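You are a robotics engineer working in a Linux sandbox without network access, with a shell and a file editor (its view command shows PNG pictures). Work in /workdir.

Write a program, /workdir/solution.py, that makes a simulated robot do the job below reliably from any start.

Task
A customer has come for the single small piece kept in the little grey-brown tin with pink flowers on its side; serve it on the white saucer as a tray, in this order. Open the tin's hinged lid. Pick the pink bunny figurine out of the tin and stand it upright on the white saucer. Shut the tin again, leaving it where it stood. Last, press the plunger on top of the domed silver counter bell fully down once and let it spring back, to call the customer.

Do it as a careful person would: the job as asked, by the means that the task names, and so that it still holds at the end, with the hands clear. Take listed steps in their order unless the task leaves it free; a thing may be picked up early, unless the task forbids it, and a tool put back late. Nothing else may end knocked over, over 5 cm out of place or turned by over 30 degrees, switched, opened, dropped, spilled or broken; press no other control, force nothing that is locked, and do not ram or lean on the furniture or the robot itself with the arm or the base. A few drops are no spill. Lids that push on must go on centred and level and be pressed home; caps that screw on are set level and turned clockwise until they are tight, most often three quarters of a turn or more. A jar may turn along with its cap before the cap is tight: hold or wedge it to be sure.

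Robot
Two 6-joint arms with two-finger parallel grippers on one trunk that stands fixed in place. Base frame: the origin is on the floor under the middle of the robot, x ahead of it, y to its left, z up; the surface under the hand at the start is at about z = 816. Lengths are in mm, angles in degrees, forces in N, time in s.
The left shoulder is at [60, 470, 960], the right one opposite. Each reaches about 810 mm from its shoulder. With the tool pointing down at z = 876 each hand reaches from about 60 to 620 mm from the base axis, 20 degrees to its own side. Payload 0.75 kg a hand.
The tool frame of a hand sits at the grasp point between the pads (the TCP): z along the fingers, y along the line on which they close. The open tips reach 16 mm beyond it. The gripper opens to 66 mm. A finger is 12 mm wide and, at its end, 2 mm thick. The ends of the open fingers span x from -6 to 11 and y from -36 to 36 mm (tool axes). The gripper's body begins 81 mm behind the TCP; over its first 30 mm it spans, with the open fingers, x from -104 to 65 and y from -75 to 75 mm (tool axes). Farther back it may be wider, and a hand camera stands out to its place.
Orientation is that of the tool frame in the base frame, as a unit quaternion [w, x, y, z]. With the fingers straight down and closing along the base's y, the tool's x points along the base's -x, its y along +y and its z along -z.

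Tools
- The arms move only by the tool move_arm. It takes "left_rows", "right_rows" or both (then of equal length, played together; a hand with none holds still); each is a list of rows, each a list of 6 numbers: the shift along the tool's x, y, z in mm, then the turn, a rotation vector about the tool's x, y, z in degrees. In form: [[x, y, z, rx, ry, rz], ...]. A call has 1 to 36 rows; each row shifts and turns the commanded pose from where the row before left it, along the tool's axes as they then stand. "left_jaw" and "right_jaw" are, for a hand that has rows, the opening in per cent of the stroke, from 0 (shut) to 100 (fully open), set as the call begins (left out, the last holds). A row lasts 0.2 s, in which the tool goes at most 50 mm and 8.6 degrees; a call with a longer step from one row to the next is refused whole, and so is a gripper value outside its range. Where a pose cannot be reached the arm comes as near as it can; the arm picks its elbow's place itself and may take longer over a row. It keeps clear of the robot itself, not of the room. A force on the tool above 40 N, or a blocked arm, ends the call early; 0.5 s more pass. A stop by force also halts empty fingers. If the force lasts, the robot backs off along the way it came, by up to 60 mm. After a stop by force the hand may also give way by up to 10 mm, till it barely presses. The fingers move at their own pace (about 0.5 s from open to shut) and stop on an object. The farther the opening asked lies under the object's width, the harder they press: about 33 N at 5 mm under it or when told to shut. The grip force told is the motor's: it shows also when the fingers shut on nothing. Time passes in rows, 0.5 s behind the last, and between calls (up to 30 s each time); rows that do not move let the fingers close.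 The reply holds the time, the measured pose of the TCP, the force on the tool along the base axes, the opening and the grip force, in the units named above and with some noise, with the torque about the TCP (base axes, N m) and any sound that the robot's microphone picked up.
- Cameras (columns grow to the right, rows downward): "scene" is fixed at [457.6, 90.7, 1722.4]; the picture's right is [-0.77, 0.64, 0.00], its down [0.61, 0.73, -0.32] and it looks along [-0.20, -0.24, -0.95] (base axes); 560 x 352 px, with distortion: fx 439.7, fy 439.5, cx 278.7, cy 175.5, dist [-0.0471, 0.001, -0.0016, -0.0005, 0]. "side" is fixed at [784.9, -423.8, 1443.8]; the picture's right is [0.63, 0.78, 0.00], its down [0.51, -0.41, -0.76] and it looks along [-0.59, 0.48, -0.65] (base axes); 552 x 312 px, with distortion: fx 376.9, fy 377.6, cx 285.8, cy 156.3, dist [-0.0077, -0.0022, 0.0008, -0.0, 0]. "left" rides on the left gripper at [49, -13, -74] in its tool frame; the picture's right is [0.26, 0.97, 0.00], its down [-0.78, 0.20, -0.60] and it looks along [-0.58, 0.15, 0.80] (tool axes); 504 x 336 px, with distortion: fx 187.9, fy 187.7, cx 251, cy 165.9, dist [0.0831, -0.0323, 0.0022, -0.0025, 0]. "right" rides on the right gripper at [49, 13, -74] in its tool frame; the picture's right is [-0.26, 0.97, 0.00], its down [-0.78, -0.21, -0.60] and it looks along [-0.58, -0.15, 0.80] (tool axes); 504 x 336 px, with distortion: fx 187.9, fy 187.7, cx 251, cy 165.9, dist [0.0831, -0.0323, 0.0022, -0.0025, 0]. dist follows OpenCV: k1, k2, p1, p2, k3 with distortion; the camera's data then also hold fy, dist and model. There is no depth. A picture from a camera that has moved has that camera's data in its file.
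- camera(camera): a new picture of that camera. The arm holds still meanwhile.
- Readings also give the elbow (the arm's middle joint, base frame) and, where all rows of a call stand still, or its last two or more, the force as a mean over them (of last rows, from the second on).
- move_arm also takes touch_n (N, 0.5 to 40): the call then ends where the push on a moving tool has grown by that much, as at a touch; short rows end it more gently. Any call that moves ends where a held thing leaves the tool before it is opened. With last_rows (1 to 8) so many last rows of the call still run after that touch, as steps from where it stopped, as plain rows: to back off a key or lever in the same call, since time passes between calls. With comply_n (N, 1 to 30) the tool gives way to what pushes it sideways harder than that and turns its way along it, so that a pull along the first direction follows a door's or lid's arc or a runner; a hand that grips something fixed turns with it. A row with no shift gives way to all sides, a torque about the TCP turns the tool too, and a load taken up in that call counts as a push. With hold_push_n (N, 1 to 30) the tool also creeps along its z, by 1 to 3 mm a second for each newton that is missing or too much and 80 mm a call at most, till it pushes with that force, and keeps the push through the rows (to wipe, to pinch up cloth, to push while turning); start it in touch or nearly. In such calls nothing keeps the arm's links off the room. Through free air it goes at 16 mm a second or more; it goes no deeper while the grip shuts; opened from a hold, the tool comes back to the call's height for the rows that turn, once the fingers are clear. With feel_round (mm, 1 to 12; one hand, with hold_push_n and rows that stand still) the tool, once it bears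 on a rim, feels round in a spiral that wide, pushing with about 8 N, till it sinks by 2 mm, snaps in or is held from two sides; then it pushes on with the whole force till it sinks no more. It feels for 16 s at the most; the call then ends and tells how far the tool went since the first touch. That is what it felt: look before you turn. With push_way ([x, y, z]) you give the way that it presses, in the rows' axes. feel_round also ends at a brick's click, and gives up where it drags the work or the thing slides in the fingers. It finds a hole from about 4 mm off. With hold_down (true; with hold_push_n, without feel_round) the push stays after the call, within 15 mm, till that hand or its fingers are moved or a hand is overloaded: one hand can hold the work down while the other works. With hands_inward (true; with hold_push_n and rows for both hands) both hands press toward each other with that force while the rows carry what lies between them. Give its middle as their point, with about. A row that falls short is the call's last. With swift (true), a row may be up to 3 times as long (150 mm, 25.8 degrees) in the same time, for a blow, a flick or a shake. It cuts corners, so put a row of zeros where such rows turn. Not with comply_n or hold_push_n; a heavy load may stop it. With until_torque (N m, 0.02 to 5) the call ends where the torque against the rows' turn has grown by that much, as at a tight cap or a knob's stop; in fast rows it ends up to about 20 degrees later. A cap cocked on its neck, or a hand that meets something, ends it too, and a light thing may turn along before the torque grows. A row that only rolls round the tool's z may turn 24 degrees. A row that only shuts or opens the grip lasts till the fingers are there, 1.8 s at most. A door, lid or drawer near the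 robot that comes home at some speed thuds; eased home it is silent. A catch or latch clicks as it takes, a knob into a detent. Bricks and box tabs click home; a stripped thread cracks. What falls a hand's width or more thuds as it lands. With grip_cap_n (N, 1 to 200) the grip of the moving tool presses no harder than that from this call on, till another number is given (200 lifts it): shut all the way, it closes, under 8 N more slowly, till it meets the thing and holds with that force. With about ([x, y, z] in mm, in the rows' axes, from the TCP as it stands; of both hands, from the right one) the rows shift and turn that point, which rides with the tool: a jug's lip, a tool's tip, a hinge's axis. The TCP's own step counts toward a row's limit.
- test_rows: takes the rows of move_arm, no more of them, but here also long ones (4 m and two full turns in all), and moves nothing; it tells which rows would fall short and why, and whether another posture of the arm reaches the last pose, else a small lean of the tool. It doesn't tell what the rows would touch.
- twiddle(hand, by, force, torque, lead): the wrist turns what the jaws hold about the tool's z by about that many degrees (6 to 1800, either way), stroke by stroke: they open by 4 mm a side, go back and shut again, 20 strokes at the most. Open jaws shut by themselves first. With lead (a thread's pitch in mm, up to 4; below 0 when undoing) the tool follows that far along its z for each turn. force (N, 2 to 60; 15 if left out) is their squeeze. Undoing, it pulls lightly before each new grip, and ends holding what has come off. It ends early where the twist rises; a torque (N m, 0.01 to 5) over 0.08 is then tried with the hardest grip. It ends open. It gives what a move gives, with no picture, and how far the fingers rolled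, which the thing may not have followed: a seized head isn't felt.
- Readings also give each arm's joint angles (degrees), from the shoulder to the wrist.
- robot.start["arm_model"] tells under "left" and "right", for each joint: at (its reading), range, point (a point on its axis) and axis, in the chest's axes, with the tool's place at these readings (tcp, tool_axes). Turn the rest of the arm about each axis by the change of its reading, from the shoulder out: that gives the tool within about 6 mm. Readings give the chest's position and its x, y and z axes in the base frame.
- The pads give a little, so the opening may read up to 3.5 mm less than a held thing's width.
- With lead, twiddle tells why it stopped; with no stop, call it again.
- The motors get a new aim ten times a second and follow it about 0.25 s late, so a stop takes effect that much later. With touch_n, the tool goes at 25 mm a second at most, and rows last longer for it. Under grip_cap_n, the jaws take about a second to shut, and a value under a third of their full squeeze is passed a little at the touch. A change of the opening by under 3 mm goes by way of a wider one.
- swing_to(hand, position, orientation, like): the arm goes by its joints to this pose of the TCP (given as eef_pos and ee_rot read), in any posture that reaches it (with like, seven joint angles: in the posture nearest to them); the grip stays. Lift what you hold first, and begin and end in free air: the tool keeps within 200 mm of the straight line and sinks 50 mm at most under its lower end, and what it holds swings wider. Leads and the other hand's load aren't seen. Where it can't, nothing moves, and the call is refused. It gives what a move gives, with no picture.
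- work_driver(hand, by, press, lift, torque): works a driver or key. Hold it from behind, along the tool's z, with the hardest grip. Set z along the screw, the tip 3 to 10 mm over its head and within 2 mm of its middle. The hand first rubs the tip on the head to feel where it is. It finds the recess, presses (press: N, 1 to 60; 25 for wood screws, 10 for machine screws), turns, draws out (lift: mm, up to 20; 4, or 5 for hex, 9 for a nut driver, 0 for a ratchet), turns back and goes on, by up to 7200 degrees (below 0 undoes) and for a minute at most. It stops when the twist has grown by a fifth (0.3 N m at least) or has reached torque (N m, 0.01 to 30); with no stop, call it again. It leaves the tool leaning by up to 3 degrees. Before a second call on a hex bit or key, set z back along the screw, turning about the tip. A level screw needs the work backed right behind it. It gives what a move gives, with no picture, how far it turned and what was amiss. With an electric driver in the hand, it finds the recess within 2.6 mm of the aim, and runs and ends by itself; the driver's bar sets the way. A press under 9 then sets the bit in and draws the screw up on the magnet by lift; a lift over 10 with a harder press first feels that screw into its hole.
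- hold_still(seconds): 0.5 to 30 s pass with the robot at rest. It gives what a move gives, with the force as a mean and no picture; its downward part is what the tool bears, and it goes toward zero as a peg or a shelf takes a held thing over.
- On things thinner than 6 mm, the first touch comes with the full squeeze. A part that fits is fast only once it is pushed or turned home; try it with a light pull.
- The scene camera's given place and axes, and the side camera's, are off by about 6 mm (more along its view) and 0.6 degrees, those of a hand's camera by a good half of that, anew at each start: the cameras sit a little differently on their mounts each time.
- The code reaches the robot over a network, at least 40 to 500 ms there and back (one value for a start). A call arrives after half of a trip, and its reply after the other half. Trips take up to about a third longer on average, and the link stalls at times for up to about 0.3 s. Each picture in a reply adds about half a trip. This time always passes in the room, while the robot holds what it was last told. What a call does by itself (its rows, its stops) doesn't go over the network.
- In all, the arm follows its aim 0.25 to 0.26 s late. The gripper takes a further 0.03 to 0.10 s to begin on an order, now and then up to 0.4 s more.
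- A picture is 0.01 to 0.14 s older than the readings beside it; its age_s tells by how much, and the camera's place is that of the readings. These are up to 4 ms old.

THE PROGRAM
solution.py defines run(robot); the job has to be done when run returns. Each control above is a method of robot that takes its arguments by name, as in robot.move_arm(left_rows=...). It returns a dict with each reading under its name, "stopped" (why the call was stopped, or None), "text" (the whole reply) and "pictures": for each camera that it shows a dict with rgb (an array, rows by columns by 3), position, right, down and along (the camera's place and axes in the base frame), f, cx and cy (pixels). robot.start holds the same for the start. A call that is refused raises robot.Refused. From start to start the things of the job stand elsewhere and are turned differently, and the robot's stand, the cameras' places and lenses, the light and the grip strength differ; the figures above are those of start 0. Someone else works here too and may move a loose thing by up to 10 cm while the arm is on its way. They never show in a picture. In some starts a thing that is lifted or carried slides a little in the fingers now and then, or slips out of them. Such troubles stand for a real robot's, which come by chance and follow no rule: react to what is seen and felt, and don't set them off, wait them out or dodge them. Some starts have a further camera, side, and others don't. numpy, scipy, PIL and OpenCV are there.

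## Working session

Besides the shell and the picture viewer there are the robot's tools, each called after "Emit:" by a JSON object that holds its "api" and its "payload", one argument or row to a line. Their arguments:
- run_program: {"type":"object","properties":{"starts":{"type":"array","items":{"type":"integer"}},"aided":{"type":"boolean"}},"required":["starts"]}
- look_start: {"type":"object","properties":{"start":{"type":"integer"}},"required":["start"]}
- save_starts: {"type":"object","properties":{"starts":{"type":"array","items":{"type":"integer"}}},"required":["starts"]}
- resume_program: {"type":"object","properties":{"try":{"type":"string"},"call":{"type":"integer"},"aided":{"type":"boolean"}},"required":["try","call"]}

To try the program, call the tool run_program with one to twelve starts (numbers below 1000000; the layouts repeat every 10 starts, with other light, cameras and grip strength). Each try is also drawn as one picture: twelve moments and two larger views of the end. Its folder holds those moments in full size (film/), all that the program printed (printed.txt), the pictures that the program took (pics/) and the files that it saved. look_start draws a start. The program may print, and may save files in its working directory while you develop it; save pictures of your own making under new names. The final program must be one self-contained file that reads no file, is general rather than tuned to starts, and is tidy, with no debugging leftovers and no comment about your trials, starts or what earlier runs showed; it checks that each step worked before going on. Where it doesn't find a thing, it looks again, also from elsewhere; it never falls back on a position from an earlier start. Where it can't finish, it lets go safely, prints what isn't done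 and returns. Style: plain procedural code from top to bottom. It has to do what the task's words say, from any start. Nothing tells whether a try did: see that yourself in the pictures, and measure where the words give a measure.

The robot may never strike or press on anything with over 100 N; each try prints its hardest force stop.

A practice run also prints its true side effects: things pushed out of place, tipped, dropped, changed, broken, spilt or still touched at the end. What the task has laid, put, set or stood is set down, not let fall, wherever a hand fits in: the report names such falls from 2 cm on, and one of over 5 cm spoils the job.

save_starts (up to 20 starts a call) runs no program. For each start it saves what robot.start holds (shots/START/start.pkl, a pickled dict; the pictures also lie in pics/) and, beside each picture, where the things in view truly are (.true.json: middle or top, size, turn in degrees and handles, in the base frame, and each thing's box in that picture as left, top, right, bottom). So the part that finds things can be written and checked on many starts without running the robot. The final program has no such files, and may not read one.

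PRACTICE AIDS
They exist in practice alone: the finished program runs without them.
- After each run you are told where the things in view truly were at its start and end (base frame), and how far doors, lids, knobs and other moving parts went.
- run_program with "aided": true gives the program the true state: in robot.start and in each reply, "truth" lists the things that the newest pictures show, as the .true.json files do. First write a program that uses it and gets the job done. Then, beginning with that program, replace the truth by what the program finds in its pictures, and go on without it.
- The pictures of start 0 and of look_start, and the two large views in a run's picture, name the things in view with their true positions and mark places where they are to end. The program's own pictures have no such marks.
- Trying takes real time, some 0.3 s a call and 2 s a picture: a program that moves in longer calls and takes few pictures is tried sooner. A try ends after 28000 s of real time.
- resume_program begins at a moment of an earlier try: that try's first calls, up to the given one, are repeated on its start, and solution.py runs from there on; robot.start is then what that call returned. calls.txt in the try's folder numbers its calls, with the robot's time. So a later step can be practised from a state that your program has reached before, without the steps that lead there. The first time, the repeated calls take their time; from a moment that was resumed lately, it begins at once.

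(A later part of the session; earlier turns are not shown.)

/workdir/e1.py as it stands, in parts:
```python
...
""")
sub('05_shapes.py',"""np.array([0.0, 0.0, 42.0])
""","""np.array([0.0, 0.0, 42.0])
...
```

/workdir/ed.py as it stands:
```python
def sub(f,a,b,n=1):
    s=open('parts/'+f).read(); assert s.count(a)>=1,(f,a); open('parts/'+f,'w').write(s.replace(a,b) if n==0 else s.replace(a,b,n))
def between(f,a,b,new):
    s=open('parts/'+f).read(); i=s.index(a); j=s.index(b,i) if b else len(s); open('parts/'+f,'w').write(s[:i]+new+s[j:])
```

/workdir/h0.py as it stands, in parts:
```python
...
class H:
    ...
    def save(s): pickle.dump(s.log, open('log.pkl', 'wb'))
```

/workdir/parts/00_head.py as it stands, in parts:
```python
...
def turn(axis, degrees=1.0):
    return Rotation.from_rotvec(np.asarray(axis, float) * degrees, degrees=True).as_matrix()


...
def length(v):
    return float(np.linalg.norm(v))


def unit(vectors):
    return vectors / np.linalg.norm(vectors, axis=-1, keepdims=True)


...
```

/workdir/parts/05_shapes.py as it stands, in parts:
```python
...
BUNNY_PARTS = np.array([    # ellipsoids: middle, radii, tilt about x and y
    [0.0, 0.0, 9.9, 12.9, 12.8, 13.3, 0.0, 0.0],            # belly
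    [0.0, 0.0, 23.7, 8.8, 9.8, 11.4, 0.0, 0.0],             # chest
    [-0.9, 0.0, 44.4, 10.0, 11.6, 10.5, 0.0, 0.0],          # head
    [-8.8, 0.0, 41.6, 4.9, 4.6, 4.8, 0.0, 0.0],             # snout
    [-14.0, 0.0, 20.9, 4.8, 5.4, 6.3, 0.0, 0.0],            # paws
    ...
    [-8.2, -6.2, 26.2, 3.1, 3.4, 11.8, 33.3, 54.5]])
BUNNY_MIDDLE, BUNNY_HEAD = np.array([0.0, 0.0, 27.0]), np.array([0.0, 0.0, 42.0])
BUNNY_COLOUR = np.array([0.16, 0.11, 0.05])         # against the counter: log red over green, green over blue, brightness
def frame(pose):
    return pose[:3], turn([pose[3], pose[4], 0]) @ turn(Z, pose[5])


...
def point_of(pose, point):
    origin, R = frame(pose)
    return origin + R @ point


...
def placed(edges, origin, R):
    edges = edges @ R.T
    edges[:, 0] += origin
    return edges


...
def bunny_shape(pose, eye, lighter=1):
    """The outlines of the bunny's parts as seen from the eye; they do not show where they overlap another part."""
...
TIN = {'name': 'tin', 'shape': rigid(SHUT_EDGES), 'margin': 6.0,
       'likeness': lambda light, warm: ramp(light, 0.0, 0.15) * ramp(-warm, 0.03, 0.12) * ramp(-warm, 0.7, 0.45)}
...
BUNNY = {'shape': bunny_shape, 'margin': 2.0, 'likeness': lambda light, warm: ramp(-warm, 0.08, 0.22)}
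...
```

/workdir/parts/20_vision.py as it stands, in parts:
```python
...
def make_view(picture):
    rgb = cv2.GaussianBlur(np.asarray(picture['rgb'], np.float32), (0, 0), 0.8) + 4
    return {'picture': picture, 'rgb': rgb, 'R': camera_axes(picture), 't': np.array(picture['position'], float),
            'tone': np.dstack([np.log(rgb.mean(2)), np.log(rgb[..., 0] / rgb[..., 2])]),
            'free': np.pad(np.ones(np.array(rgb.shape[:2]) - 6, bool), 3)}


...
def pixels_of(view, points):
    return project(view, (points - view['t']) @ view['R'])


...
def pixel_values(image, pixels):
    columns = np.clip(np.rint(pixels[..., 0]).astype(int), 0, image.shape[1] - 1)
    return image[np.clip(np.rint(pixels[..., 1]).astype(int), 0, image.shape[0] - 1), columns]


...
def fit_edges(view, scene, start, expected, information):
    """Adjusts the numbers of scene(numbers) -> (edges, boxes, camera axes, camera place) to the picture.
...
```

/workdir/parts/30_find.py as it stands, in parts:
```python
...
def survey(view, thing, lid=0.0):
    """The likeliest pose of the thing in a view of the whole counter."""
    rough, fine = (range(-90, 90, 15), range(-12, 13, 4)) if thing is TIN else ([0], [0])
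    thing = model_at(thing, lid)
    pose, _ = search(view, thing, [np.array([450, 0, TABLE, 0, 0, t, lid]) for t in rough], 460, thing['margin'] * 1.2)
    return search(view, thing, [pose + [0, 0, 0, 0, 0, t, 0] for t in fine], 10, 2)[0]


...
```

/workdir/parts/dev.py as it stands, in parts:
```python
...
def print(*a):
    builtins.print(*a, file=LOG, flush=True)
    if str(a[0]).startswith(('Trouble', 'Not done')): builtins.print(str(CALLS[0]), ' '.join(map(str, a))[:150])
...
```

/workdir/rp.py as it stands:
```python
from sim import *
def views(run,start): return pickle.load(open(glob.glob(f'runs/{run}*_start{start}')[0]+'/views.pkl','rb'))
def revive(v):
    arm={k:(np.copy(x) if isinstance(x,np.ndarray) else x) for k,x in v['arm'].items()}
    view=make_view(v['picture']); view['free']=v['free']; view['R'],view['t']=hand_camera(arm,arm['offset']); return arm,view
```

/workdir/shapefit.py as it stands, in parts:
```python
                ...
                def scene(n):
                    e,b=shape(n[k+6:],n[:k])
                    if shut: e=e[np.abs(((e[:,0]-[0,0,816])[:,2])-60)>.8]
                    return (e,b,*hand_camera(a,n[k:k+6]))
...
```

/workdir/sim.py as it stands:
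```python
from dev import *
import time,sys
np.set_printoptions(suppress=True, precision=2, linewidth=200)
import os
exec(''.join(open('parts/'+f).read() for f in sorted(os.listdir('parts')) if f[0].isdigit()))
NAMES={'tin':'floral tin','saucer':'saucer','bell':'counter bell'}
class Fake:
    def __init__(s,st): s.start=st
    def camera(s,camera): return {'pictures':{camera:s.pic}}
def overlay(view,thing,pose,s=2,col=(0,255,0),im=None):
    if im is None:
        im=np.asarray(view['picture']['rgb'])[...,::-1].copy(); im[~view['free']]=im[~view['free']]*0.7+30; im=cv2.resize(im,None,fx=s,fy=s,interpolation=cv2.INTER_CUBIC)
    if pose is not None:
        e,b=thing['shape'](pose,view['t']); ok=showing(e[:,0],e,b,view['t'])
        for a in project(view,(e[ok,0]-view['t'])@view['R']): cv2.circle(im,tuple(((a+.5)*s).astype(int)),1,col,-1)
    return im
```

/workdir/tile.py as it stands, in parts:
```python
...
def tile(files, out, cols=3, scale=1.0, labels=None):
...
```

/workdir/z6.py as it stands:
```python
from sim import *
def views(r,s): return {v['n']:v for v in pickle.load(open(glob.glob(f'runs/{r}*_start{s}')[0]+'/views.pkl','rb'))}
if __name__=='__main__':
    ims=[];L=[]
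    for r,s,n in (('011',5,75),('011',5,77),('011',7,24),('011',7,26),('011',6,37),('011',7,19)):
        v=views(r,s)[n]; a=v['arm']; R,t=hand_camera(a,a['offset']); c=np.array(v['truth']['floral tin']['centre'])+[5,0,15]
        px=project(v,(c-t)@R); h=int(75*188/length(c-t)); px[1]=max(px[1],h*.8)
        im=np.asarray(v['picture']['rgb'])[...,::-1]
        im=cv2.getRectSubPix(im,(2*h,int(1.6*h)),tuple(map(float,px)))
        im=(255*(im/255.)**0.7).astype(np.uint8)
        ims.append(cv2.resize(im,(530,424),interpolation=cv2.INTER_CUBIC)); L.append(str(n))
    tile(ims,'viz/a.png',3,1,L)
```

```bash
cd /workdir; cat > ds3.py <<'E'
from rp import *
Q=pickle.load(open('pairs2.pkl','rb')); C=pickle.load(open('cands.pkl','rb'))
def silhouette(view,pose):
    rims=pixels_of(view,bunny_shape(pose,view['t'])[0][:,0]).reshape(len(BUNNY_PARTS),-1,2)
    m=np.zeros(view['free'].shape,np.uint8)
    for r in rims: cv2.fillConvexPoly(m,np.rint(r*16).astype(np.int32),1,8,4)
    return m
def overlap(view,pose):
    m=silhouette(view,pose); k=int(np.sqrt(m.sum())*0.25)*2+1
    near=(cv2.dilate(m,cv2.getStructuringElement(cv2.MORPH_ELLIPSE,(k,k)))>0)&view['free']; m=(m>0)
    warm=view['tone'][...,1]; inside,outside=np.median(warm[m&near]),np.median(warm[near&~m])
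    peach=warm>(inside+outside)/2
    return (peach&m&near).sum()/((peach|m)&near).sum()
def describe(p):
    R=frame(p)[1]; return 'head %4.0f tilt %3.0f yaw %4.0f up(x) %5.2f'%(np.degrees(np.arctan2(R[1,2],R[0,2])),length(p[3:5]),np.degrees(np.arctan2(-R[1,1],-R[0,1])),R[2,0])
if __name__=='__main__':
  ims=[];L=[];best=[]
  for i,((n,a,b,t),c) in enumerate(zip(Q,C)):
    (_,va),(_,vb)=revive(a),revive(b)
    rows=[(fa[1]+fb[1],overlap(va,fa[0])+overlap(vb,fb[0]),fa[0],fb[0]) for fa,fb in c]
    e=max(rows,key=lambda r:r[0]); o=max(rows,key=lambda r:r[1]); best.append(o[2:])
    print(i,n,a['n'],t['yaw'],t['tilt'],'| E %.2f %.2f'%e[:2],describe(e[3]),'' if o is e else '| O %.2f %.2f '%o[:2]+describe(o[3]))
  pickle.dump(best,open('best.pkl','wb'))
E
python3 ds3.py
```

```text
0 016:30 55 -166.0 83 | E 1.97 1.86 head   93 tilt  88 yaw -175 up(x)  0.70 | O 1.95 1.88 head   93 tilt  88 yaw -176 up(x)  0.70
1 016:30 87 137.0 0 | E 1.98 1.87 head   96 tilt   1 yaw  136 up(x)  0.01 | O 1.96 1.87 head   92 tilt   1 yaw  136 up(x)  0.01
2 016:33 60 107.0 96 | E 1.77 1.71 head   14 tilt  94 yaw   99 up(x)  0.63 | O 1.70 1.87 head -162 tilt  91 yaw  108 up(x) -1.00
3 016:33 93 97.0 98 | E 1.90 1.78 head   13 tilt  88 yaw  101 up(x)  0.77 | O 1.77 1.89 head -168 tilt  91 yaw  102 up(x) -0.93
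4 016:33 136 -74.0 0 | E 1.94 1.87 head  161 tilt   0 yaw  -73 up(x)  0.01 | O 1.93 1.88 head  154 tilt   0 yaw  -73 up(x)  0.00
5 016:35 56 -149.0 98 | E 1.85 1.77 head  -56 tilt  99 yaw -150 up(x) -0.90 | O 1.81 1.85 head  -56 tilt  99 yaw -151 up(x) -0.85
6 016:35 90 95.0 98 | E 1.78 1.77 head   10 tilt  88 yaw   99 up(x)  0.80 | O 1.72 1.87 head -172 tilt  93 yaw   97 up(x) -0.94
7 016:35 116 -1.0 98 | E 1.93 1.89 head   92 tilt  95 yaw    0 up(x) -0.93 
8 016:35 151 -49.0 0 | E 1.94 1.87 head  -80 tilt   1 yaw  -50 up(x)  0.01 | O 1.92 1.87 head  -78 tilt   1 yaw  -49 up(x)  0.00
9 016:46 87 -37.0 91 | E 1.98 1.74 head -131 tilt  87 yaw  -43 up(x)  0.69 
10 016:46 114 -57.0 91 | E 1.98 1.84 head -148 tilt  88 yaw  -61 up(x)  0.69 
11 016:46 142 -62.0 86 | E 1.98 1.84 head -149 tilt  84 yaw  -66 up(x)  0.65 
12 029:140 55 -97.0 90 | E 1.97 1.88 head  174 tilt  88 yaw  -98 up(x)  0.69 | O 1.97 1.88 head  174 tilt  89 yaw  -98 up(x)  0.68
13 029:140 90 37.0 0 | E 1.98 1.88 head -128 tilt   1 yaw   38 up(x)  0.00 | O 1.98 1.88 head -117 tilt   0 yaw   38 up(x)  0.00
14 029:142 54 -83.0 95 | E 1.89 1.90 head    7 tilt  92 yaw  -83 up(x) -0.93 
15 029:142 84 -102.0 98 | E 1.88 1.86 head   -7 tilt  97 yaw -100 up(x) -0.93 | O 1.86 1.87 head   -8 tilt  96 yaw -100 up(x) -0.93
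16 029:142 110 -129.0 98 | E 1.82 1.78 head  -35 tilt  97 yaw -127 up(x) -0.93 | O 1.77 1.85 head  -35 tilt  97 yaw   53 up(x)  0.93
17 029:142 150 -140.0 98 | E 1.87 1.78 head  -43 tilt 101 yaw -141 up(x) -0.79 | O 1.84 1.86 head  -43 tilt 100 yaw -138 up(x) -0.87
18 029:142 171 -133.0 96 | E 1.87 1.80 head  146 tilt  69 yaw  -17 up(x) -0.10 | O 1.81 1.88 head  -39 tilt 100 yaw -129 up(x) -0.99
19 029:142 191 -122.0 98 | E 1.90 1.87 head  -28 tilt  98 yaw -121 up(x) -0.91 
20 029:142 211 -120.0 96 | E 1.84 1.79 head  157 tilt  71 yaw    5 up(x) -0.16 | O 1.79 1.88 head  -27 tilt  97 yaw -118 up(x) -0.99
21 029:143 58 -19.0 88 | E 1.97 1.73 head -108 tilt  89 yaw  -19 up(x)  0.65 | O 1.94 1.73 head -107 tilt  91 yaw  -16 up(x)  0.64
22 029:143 87 -16.0 91 | E 1.96 1.76 head -107 tilt  91 yaw  -15 up(x)  0.68 
23 029:143 119 35.0 0 | E 1.98 1.90 head  112 tilt   0 yaw   37 up(x) -0.00 
24 029:144 55 -139.0 96 | E 1.80 1.61 head  134 tilt  83 yaw  -20 up(x) -0.06 | O 1.70 1.71 head  -45 tilt 100 yaw -136 up(x) -0.98
25 029:144 77 -133.0 96 | E 1.87 1.58 head  146 tilt  72 yaw  -18 up(x) -0.08 | O 1.74 1.67 head  -41 tilt 100 yaw -130 up(x) -0.99
26 029:144 143 -64.0 98 | E 1.88 1.92 head   29 tilt  98 yaw  -64 up(x) -0.91 
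27 029:144 173 -85.0 95 | E 1.89 1.88 head    5 tilt  94 yaw  -83 up(x) -0.95 
28 029:144 201 -83.0 95 | E 1.88 1.89 head    7 tilt  96 yaw  -81 up(x) -0.95 | O 1.88 1.89 head    7 tilt  96 yaw  -81 up(x) -0.95
29 029:144 264 -88.0 96 | E 1.83 1.88 head    3 tilt  97 yaw  -87 up(x) -0.99 
30 029:144 293 -91.0 0 | E 1.93 1.90 head  148 tilt   1 yaw  -90 up(x)  0.02 | O 1.92 1.90 head  162 tilt   1 yaw  -90 up(x)  0.01
31 029:145 59 -47.0 72 | E 1.62 1.61 head   28 tilt 105 yaw  -11 up(x) -0.19 | O 1.57 1.74 head   24 tilt 103 yaw  100 up(x)  0.66
32 029:145 101 138.0 0 | E 1.99 1.84 head   59 tilt   1 yaw  138 up(x)  0.01 | O 1.99 1.85 head   53 tilt   1 yaw  138 up(x)  0.01
33 029:149 62 -29.0 83 | E 1.87 1.93 head -130 tilt  78 yaw  -25 up(x)  0.60 
34 029:149 89 -14.0 83 | E 1.86 1.88 head -114 tilt  79 yaw  -11 up(x)  0.60 
35 029:149 122 142.0 0 | E 1.98 1.86 head   31 tilt   0 yaw  141 up(x)  0.01 | O 1.98 1.86 head    9 tilt   0 yaw  141 up(x)  0.01
```

```bash
cd /workdir; cat > ds4.py <<'E'
from ds3 import *
best=pickle.load(open(sys.argv[1],'rb')); ims=[];L=[]
for i in map(int,sys.argv[2].split(',')):
    for v,p in zip(Q[i][1:3],best[i]):
        arm,view=revive(v); c=point_of(p,BUNNY_MIDDLE); px=pixels_of(view,c); d=length(c-view['t']); r=int(188*40/d); sc=300/(2*r)
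        im=cv2.resize(np.asarray(v['picture']['rgb'])[...,::-1],None,fx=sc,fy=sc,interpolation=cv2.INTER_CUBIC)
        overlay(view,BUNNY,p,sc,(0,160,0),im)
        x,y=(px*sc).astype(int); im=cv2.copyMakeBorder(im,200,200,200,200,cv2.BORDER_CONSTANT)
        ims.append(im[y+50:y+350,x+50:x+350].copy()); L.append(f"{i}:{v['n']}")
tile(ims,'viz/a.png',4,1,L)
E
python3 ds4.py best.pkl 2,7,18,24,12,33; cat bunfit.py | head -50
```

```text
from z6 import *
from shapefit import mk
# centre(3), radii(3), tilt about x, tilt about y
P0=np.array([[3,0,13,13.5,13.5,14.5,0,0],[4,0,26,9,9.5,12,0,0],[1,0,45,10,10,9.5,0,0],[-6,0,41,5,5,4.5,0,0],[-11,0,22,4.5,5.5,7,0,0],
 [3,13,39,5,2.5,14,14,0],[3,-13,39,5,2.5,14,-14,0],[-4,7,26,3,3,12,-35,55],[-4,-7,26,3,3,12,35,55]],float)
def outline(P,pose,eye,count=28):
    origin,R=frame(pose)
    A=R@Rotation.from_rotvec(np.c_[P[:,6:8],np.zeros(len(P))],degrees=True).as_matrix()*P[:,None,3:6]
    C=origin+P[:,:3]@R.T; inv=np.linalg.inv(A)
    e=np.einsum('kij,kj->ki',inv,eye-C); d=np.linalg.norm(e,axis=1,keepdims=True)
    u=np.cross(e,[.3,.9,.1]); u/=np.linalg.norm(u,axis=1,keepdims=True); w=np.cross(e/d,u)
    a=np.linspace(0,2*np.pi,count,endpoint=False)[None,:,None]
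    out=np.cos(a)*u[:,None]+np.sin(a)*w[:,None]; tan=np.cos(a)*w[:,None]-np.sin(a)*u[:,None]
    s=(e/d**2)[:,None]+out*np.sqrt(1-1/d**2)[:,None]
    pts=(C[:,None]+np.einsum('kij,kmj->kmi',A,s)).reshape(-1,3); tan=np.einsum('kij,kmj->kmi',A,tan).reshape(-1,3)*2*np.pi/count
    nrm=np.einsum('kji,kmj->kmi',inv,s).reshape(-1,3); nrm/=np.linalg.norm(nrm,axis=1,keepdims=True)
    rays=np.einsum('kij,mj->kmi',inv,pts-eye); rays/=np.linalg.norm(rays,axis=2,keepdims=True)
    hid=(np.linalg.norm(np.cross(rays,e[:,None]),axis=2)<.999).any(0)
    return np.stack([pts,tan,nrm,np.tile(Z,(len(pts),1)),np.where(hid[:,None],Z,-Z)],1),[]
if __name__=='__main__':
  V=views('012',4); vs=[v for v in V.values() if v['n']>60 and v['fits']]
  V9={v['n']:v for v in pickle.load(open(glob.glob('runs/009*')[0]+'/views.pkl','rb'))}; vs+=[V9[n] for n in (61,63,65)]
  P=P0.copy(); k=P.size; sig=np.tile([1.5,1.5,1.5,1,1,1,6,6.],len(P)); D={}
  for it in range(4):
    J=np.diag(1/sig**2); ims=[]; L=[]; S=P.ravel().copy()
    for i,v in enumerate(vs):
        R,t=v['fits'][0][4:6]; b=v['truth']['pink bunny figurine']; sa=v['fits'][0][3]
        off=sa[:3]-np.r_[v['truth']['saucer']['centre'][:2],816]
        tp=np.r_[np.r_[b['centre'][:2],822]+off,0,0,(b['yaw']+90+180)%360-180]; w=mk(v)
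        info=np.zeros((k+6,k+6)); info[:k,:k]=J; info[k:,k:]=np.diag(1/np.array([.8,.8,.8,.5,.5,1])**2)
        if i not in D:
            D[i]=fit_edges(w,lambda n:(*outline(P,np.r_[n,0],t),R,t),tp,tp,info[k:,k:]/4)[0]
        n,tot,sup=fit_edges(w,lambda n:(*outline(n[:k].reshape(-1,8),np.r_[n[k:],0],t),R,t),np.r_[S,D[i]],np.r_[S,tp],info)
        S=n[:k]; D[i]=n[k:]; J=np.linalg.inv(np.linalg.inv(tot)[:k,:k])
        if it==3:
            pp=S.reshape(-1,8); n,_,sup=fit_edges(w,lambda n:(*outline(P,np.r_[n,0],t),R,t),D[i],tp,info[k:,k:])
            print(v['n'],'%.2f'%sup,(n-tp).round(1)); e,_=outline(P,np.r_[n,0],t); ok=showing(e[:,0],e,[],t)
            c=tp[:3]+27*Z; px=project(v,(c-t)@R); h=int(38*188/length(c-t))+4; z=300/(2*h)
            im=cv2.resize(cv2.getRectSubPix(np.asarray(v['picture']['rgb'])[...,::-1],(2*h,2*h),tuple(map(float,px))),(300,300),interpolation=cv2.INTER_CUBIC)
            for q in project(v,(e[ok,0]-t)@R): cv2.circle(im,tuple(((q-px)*z+149.5).round().astype(int)),1,(0,200,0),-1)
            ims.append(im[::-1,::-1]); L.append(str(v['n']))
    if it<3: P=S.reshape(-1,8).copy()
  print(np.array2string(P,precision=1,separator=', ')); tile(ims,'viz/a.png',5,1,L); np.save('bunny.npy',P)
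```

View /workdir/viz/a.png

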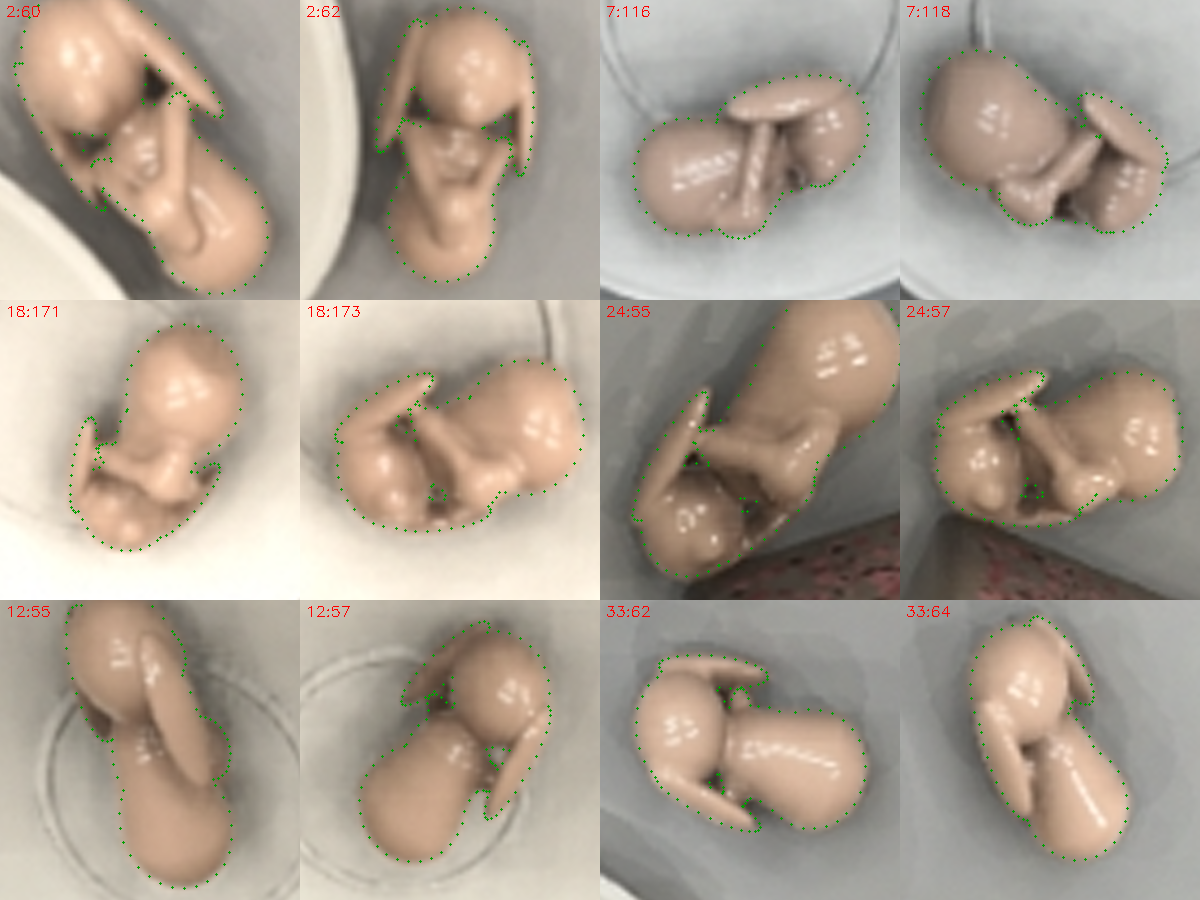

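```bash
cd /workdir; cat > ds5.py <<'E'
from ds3 import *
import ds3, sim
best=pickle.load(open('best.pkl','rb')); C=pickle.load(open('cands.pkl','rb'))
P0=np.vstack([BUNNY_PARTS[:1],[[0,0,17,11,11.4,11,0,0]],BUNNY_PARTS[1:]])
# free numbers: (row, column); mirrored rows follow
free=[(r,c) for r in range(6) for c in (0,2,3,4,5) if (r,c)!=(0,0)]+[(r,c) for r in (6,8) for c in range(8)]
def parts(s):
    P=P0.copy()
    for (r,c),v in zip(free,s): P[r,c]=v
    for r in (6,8): P[r+1]=P[r]*[1,-1,1,1,1,1,-1,1]
    return P
def shape(P,pose,eye):
    AX=Rotation.from_rotvec(np.c_[P[:,6:8],np.zeros(len(P))],degrees=True).as_matrix()*P[:,None,3:6]
    origin, R = frame(pose)
    eye, shrink = (eye - origin) @ R, np.linalg.inv(AX)
    eyes = np.einsum('kij,kj->ki', shrink, eye - P[:, :3])[:, None]
    distances = np.linalg.norm(eyes, axis=2, keepdims=True)
    first = unit(np.cross(eyes, [0.3, 0.9, 0.1]))
    angles = np.linspace(0, 2 * np.pi, 28, endpoint=False)[:, None]
    outward = np.cos(angles) * first + np.sin(angles) * np.cross(unit(eyes), first)
    rim = eyes / distances ** 2 + outward * np.sqrt(1 - 1 / distances ** 2)
    points = (P[:, None, :3] + rim @ AX.transpose(0, 2, 1)).reshape(-1, 3)
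    steps = (np.cross(unit(eyes), outward) @ AX.transpose(0, 2, 1)).reshape(-1, 3) * angles[1]
    rays = unit((points - eye) @ shrink.transpose(0, 2, 1))
    covered = (np.linalg.norm(np.cross(rays, eyes), axis=2) < 0.999).any(0)
    points[:,2]=np.maximum(points[:,2],0)
    facing = unit(eye - points)
    edges = np.stack([points, steps, unit(rim @ shrink).reshape(-1, 3), facing, np.where(covered[:, None], facing, -facing)], 1)
    return placed(edges, origin, R), []
S=np.array([P0[r,c] for r,c in free]); k=len(S); sig=np.array([6. if c>5 else 1.2 for r,c in free])
D={}
for i,b in enumerate(best):
    if i in (16,31): continue
    for j in (0,1): D[i,j]=(revive(Q[i][1+j])[1],b[j][:6].copy(),b[j][:6].copy())
for it in range(4):
    H=np.diag(1/sig**2); g=np.zeros(k); sups=[]
    top=np.array([1.0*((r,c) in ((3,2),(3,5))) for r,c in free]); H=H+np.outer(top,top)*400; g=g+top*400*(55-top@S)
    for key,(w,n0,n) in D.items():
        info=np.diag(1/np.r_[np.full(k,.4),3,3,1.5,4,4,8]**2)
        m,tot,sup=fit_edges(w,lambda n:(*shape(parts(n[:k]),np.r_[n[k:],0],w['t']),w['R'],w['t']),np.r_[S,n],np.r_[S,n0],info)
        Jm=np.linalg.inv(np.linalg.inv(tot)[:k,:k]); H+=Jm-info[:k,:k]; g+=Jm@(m[:k]-S); D[key]=(w,n0,m[k:]); sups.append(sup)
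    S=S+np.linalg.solve(H,g); print(it,np.mean(sups),np.min(sups),flush=True)
print(np.array2string(parts(S),precision=1,separator=', ')); np.save('bunny2.npy',parts(S))
E
time OMP_NUM_THREADS=1 python3 ds5.py
```

```text
0 0.9450866881894238 0.7958747891051157
1 0.9481386845047908 0.7972796454181051
2 0.9530919302257542 0.807120078328182
3 0.9535598166927154 0.8134209332819881
[[  0. ,   0. ,   9.9,  12.9,  12.7,  12.1,   0. ,   0. ],
 [ -0. ,   0. ,  16.7,  11. ,  11.1,  11.6,   0. ,   0. ],
 [ -0.3,   0. ,  23.8,   9.4,   9.5,  12.3,   0. ,   0. ],
 [ -1.3,   0. ,  44.9,  10.2,  11.8,  10.1,   0. ,   0. ],
 [ -8.9,   0. ,  42.2,   5.1,   4.6,   4.9,   0. ,   0. ],
 [-13.2,   0. ,  20.8,   5.7,   5.2,   6.9,   0. ,   0. ],
 [ -0.2,  13.7,  38.3,   4.9,   2.6,  13.5,  12. ,  -0.5],
 [ -0.2, -13.7,  38.3,   4.9,   2.6,  13.5, -12. ,  -0.5],
 [ -8.4,   6.1,  26.4,   3.3,   3.5,  12.2, -33.3,  50.3],
 [ -8.4,  -6.1,  26.4,   3.3,   3.5,  12.2,  33.3,  50.3]]
real	4m58.649s
user	4m54.648s
sys	0m0.387s
```

```bash
cd /workdir; cp -r parts old/parts4; cat > e3.py <<'E'
from ed import *
between('05_shapes.py',"    [0.0, 0.0, 9.9, 12.9","BUNNY_MIDDLE, BUNNY_HEAD =",'''    [0.0, 0.0, 9.9, 12.9, 12.7, 12.1, 0.0, 0.0],            # belly
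    [0.0, 0.0, 16.7, 11.0, 11.1, 11.6, 0.0, 0.0],           # waist
    [-0.3, 0.0, 23.8, 9.4, 9.5, 12.3, 0.0, 0.0],            # chest
    [-1.3, 0.0, 44.9, 10.2, 11.8, 10.1, 0.0, 0.0],          # head
    [-8.9, 0.0, 42.2, 5.1, 4.6, 4.9, 0.0, 0.0],             # snout
    [-13.2, 0.0, 20.8, 5.7, 5.2, 6.9, 0.0, 0.0],            # paws
    [-0.2, 13.7, 38.3, 4.9, 2.6, 13.5, 12.0, 0.0],          # ears
    [-0.2, -13.7, 38.3, 4.9, 2.6, 13.5, -12.0, 0.0],
    [-8.4, 6.1, 26.4, 3.3, 3.5, 12.2, -33.3, 50.3],         # arms
    [-8.4, -6.1, 26.4, 3.3, 3.5, 12.2, 33.3, 50.3]])
''')
sub('05_shapes.py',"    facing = unit(eye - points)\n","    points[:, 2] = np.maximum(points[:, 2], 0)\n    facing = unit(eye - points)\n")
E
cat ed.py; python3 e3.py; sed -n 12,32p parts/05_shapes.py
cat > ds6.py <<'E'
from rp import *
from PIL import Image
import json
ims=[];L=[]
for d in sorted(glob.glob('runs/017_start*'))[:6]+sorted(glob.glob('runs/029_start*'))[:3]:
    f=sorted(glob.glob(d+'/pics/*scene.png'))[1 if len(glob.glob(d+'/pics/*scene.png'))>1 else 0]; print(f)
    pic=json.load(open(f[:-4]+'.json')); pic['rgb']=np.array(Image.open(f).convert('RGB'))
    view=make_view(pic); tin=survey(view,TIN)
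    ring=np.array([tin[:3]+turn(Z,a)@X*r for a in range(0,360,10) for r in (70,90,110)])
    tone=np.median(pixel_values(view['tone'],pixels_of(view,ring)),0)
    bare=np.all(np.abs(view['tone']-tone)<[0.25,0.06],axis=2)
    clutter=cv2.morphologyEx((~bare).astype(np.uint8),cv2.MORPH_OPEN,np.ones((5,5),np.uint8))>0
    im=pic['rgb'][...,::-1].copy(); im[clutter]=im[clutter]*0.6+np.array([0,0,100]); ims.append(im); L.append(d[-3:])
tile(ims,'viz/a.png',3,0.9,L)
E
python3 ds6.py
```

```text
def sub(f,a,b,n=1):
    s=open('parts/'+f).read(); assert s.count(a)>=1,(f,a); open('parts/'+f,'w').write(s.replace(a,b) if n==0 else s.replace(a,b,n))
def between(f,a,b,new):
    s=open('parts/'+f).read(); i=s.index(a); j=s.index(b,i) if b else len(s); open('parts/'+f,'w').write(s[:i]+new+s[j:])
HINGE = np.array([20.4, 0.0, 59.1])
LID_SHUT, LID_AJAR, LID_OPEN = 2.5, 24.0, 89.0      # degrees up to which it is shut, from which it is ajar and open
SAUCER_RADII, SAUCER_HEIGHTS = (30.0, 75.2, 76.0), (6.0, 19.0, 0.0)
PLUNGER_TOP, PLUNGER_TRAVEL = 60.0, 6.0
BUNNY_PARTS = np.array([    # ellipsoids: middle, radii, tilt about x and y
    [0.0, 0.0, 9.9, 12.9, 12.7, 12.1, 0.0, 0.0],            # belly
    [0.0, 0.0, 16.7, 11.0, 11.1, 11.6, 0.0, 0.0],           # waist
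    [-0.3, 0.0, 23.8, 9.4, 9.5, 12.3, 0.0, 0.0],            # chest
    [-1.3, 0.0, 44.9, 10.2, 11.8, 10.1, 0.0, 0.0],          # head
    [-8.9, 0.0, 42.2, 5.1, 4.6, 4.9, 0.0, 0.0],             # snout
    [-13.2, 0.0, 20.8, 5.7, 5.2, 6.9, 0.0, 0.0],            # paws
    [-0.2, 13.7, 38.3, 4.9, 2.6, 13.5, 12.0, 0.0],          # ears
    [-0.2, -13.7, 38.3, 4.9, 2.6, 13.5, -12.0, 0.0],
    [-8.4, 6.1, 26.4, 3.3, 3.5, 12.2, -33.3, 50.3],         # arms
    [-8.4, -6.1, 26.4, 3.3, 3.5, 12.2, 33.3, 50.3]])
BUNNY_MIDDLE, BUNNY_HEAD = np.array([0.0, 0.0, 27.0]), np.array([0.0, 0.0, 42.0])
BUNNY_COLOUR = np.array([0.16, 0.11, 0.05])         # against the counter: log red over green, green over blue, brightness


def frame(pose):
    return pose[:3], turn([pose[3], pose[4], 0]) @ turn(Z, pose[5])
runs/017_start100/pics/004_scene.png
runs/017_start101/pics/004_scene.png
runs/017_start102/pics/004_scene.png
runs/017_start103/pics/004_scene.png
runs/017_start104/pics/004_scene.png
runs/017_start105/pics/004_scene.png
runs/029_start140/pics/004_scene.png
runs/029_start142/pics/004_scene.png
runs/029_start143/pics/004_scene.png
```

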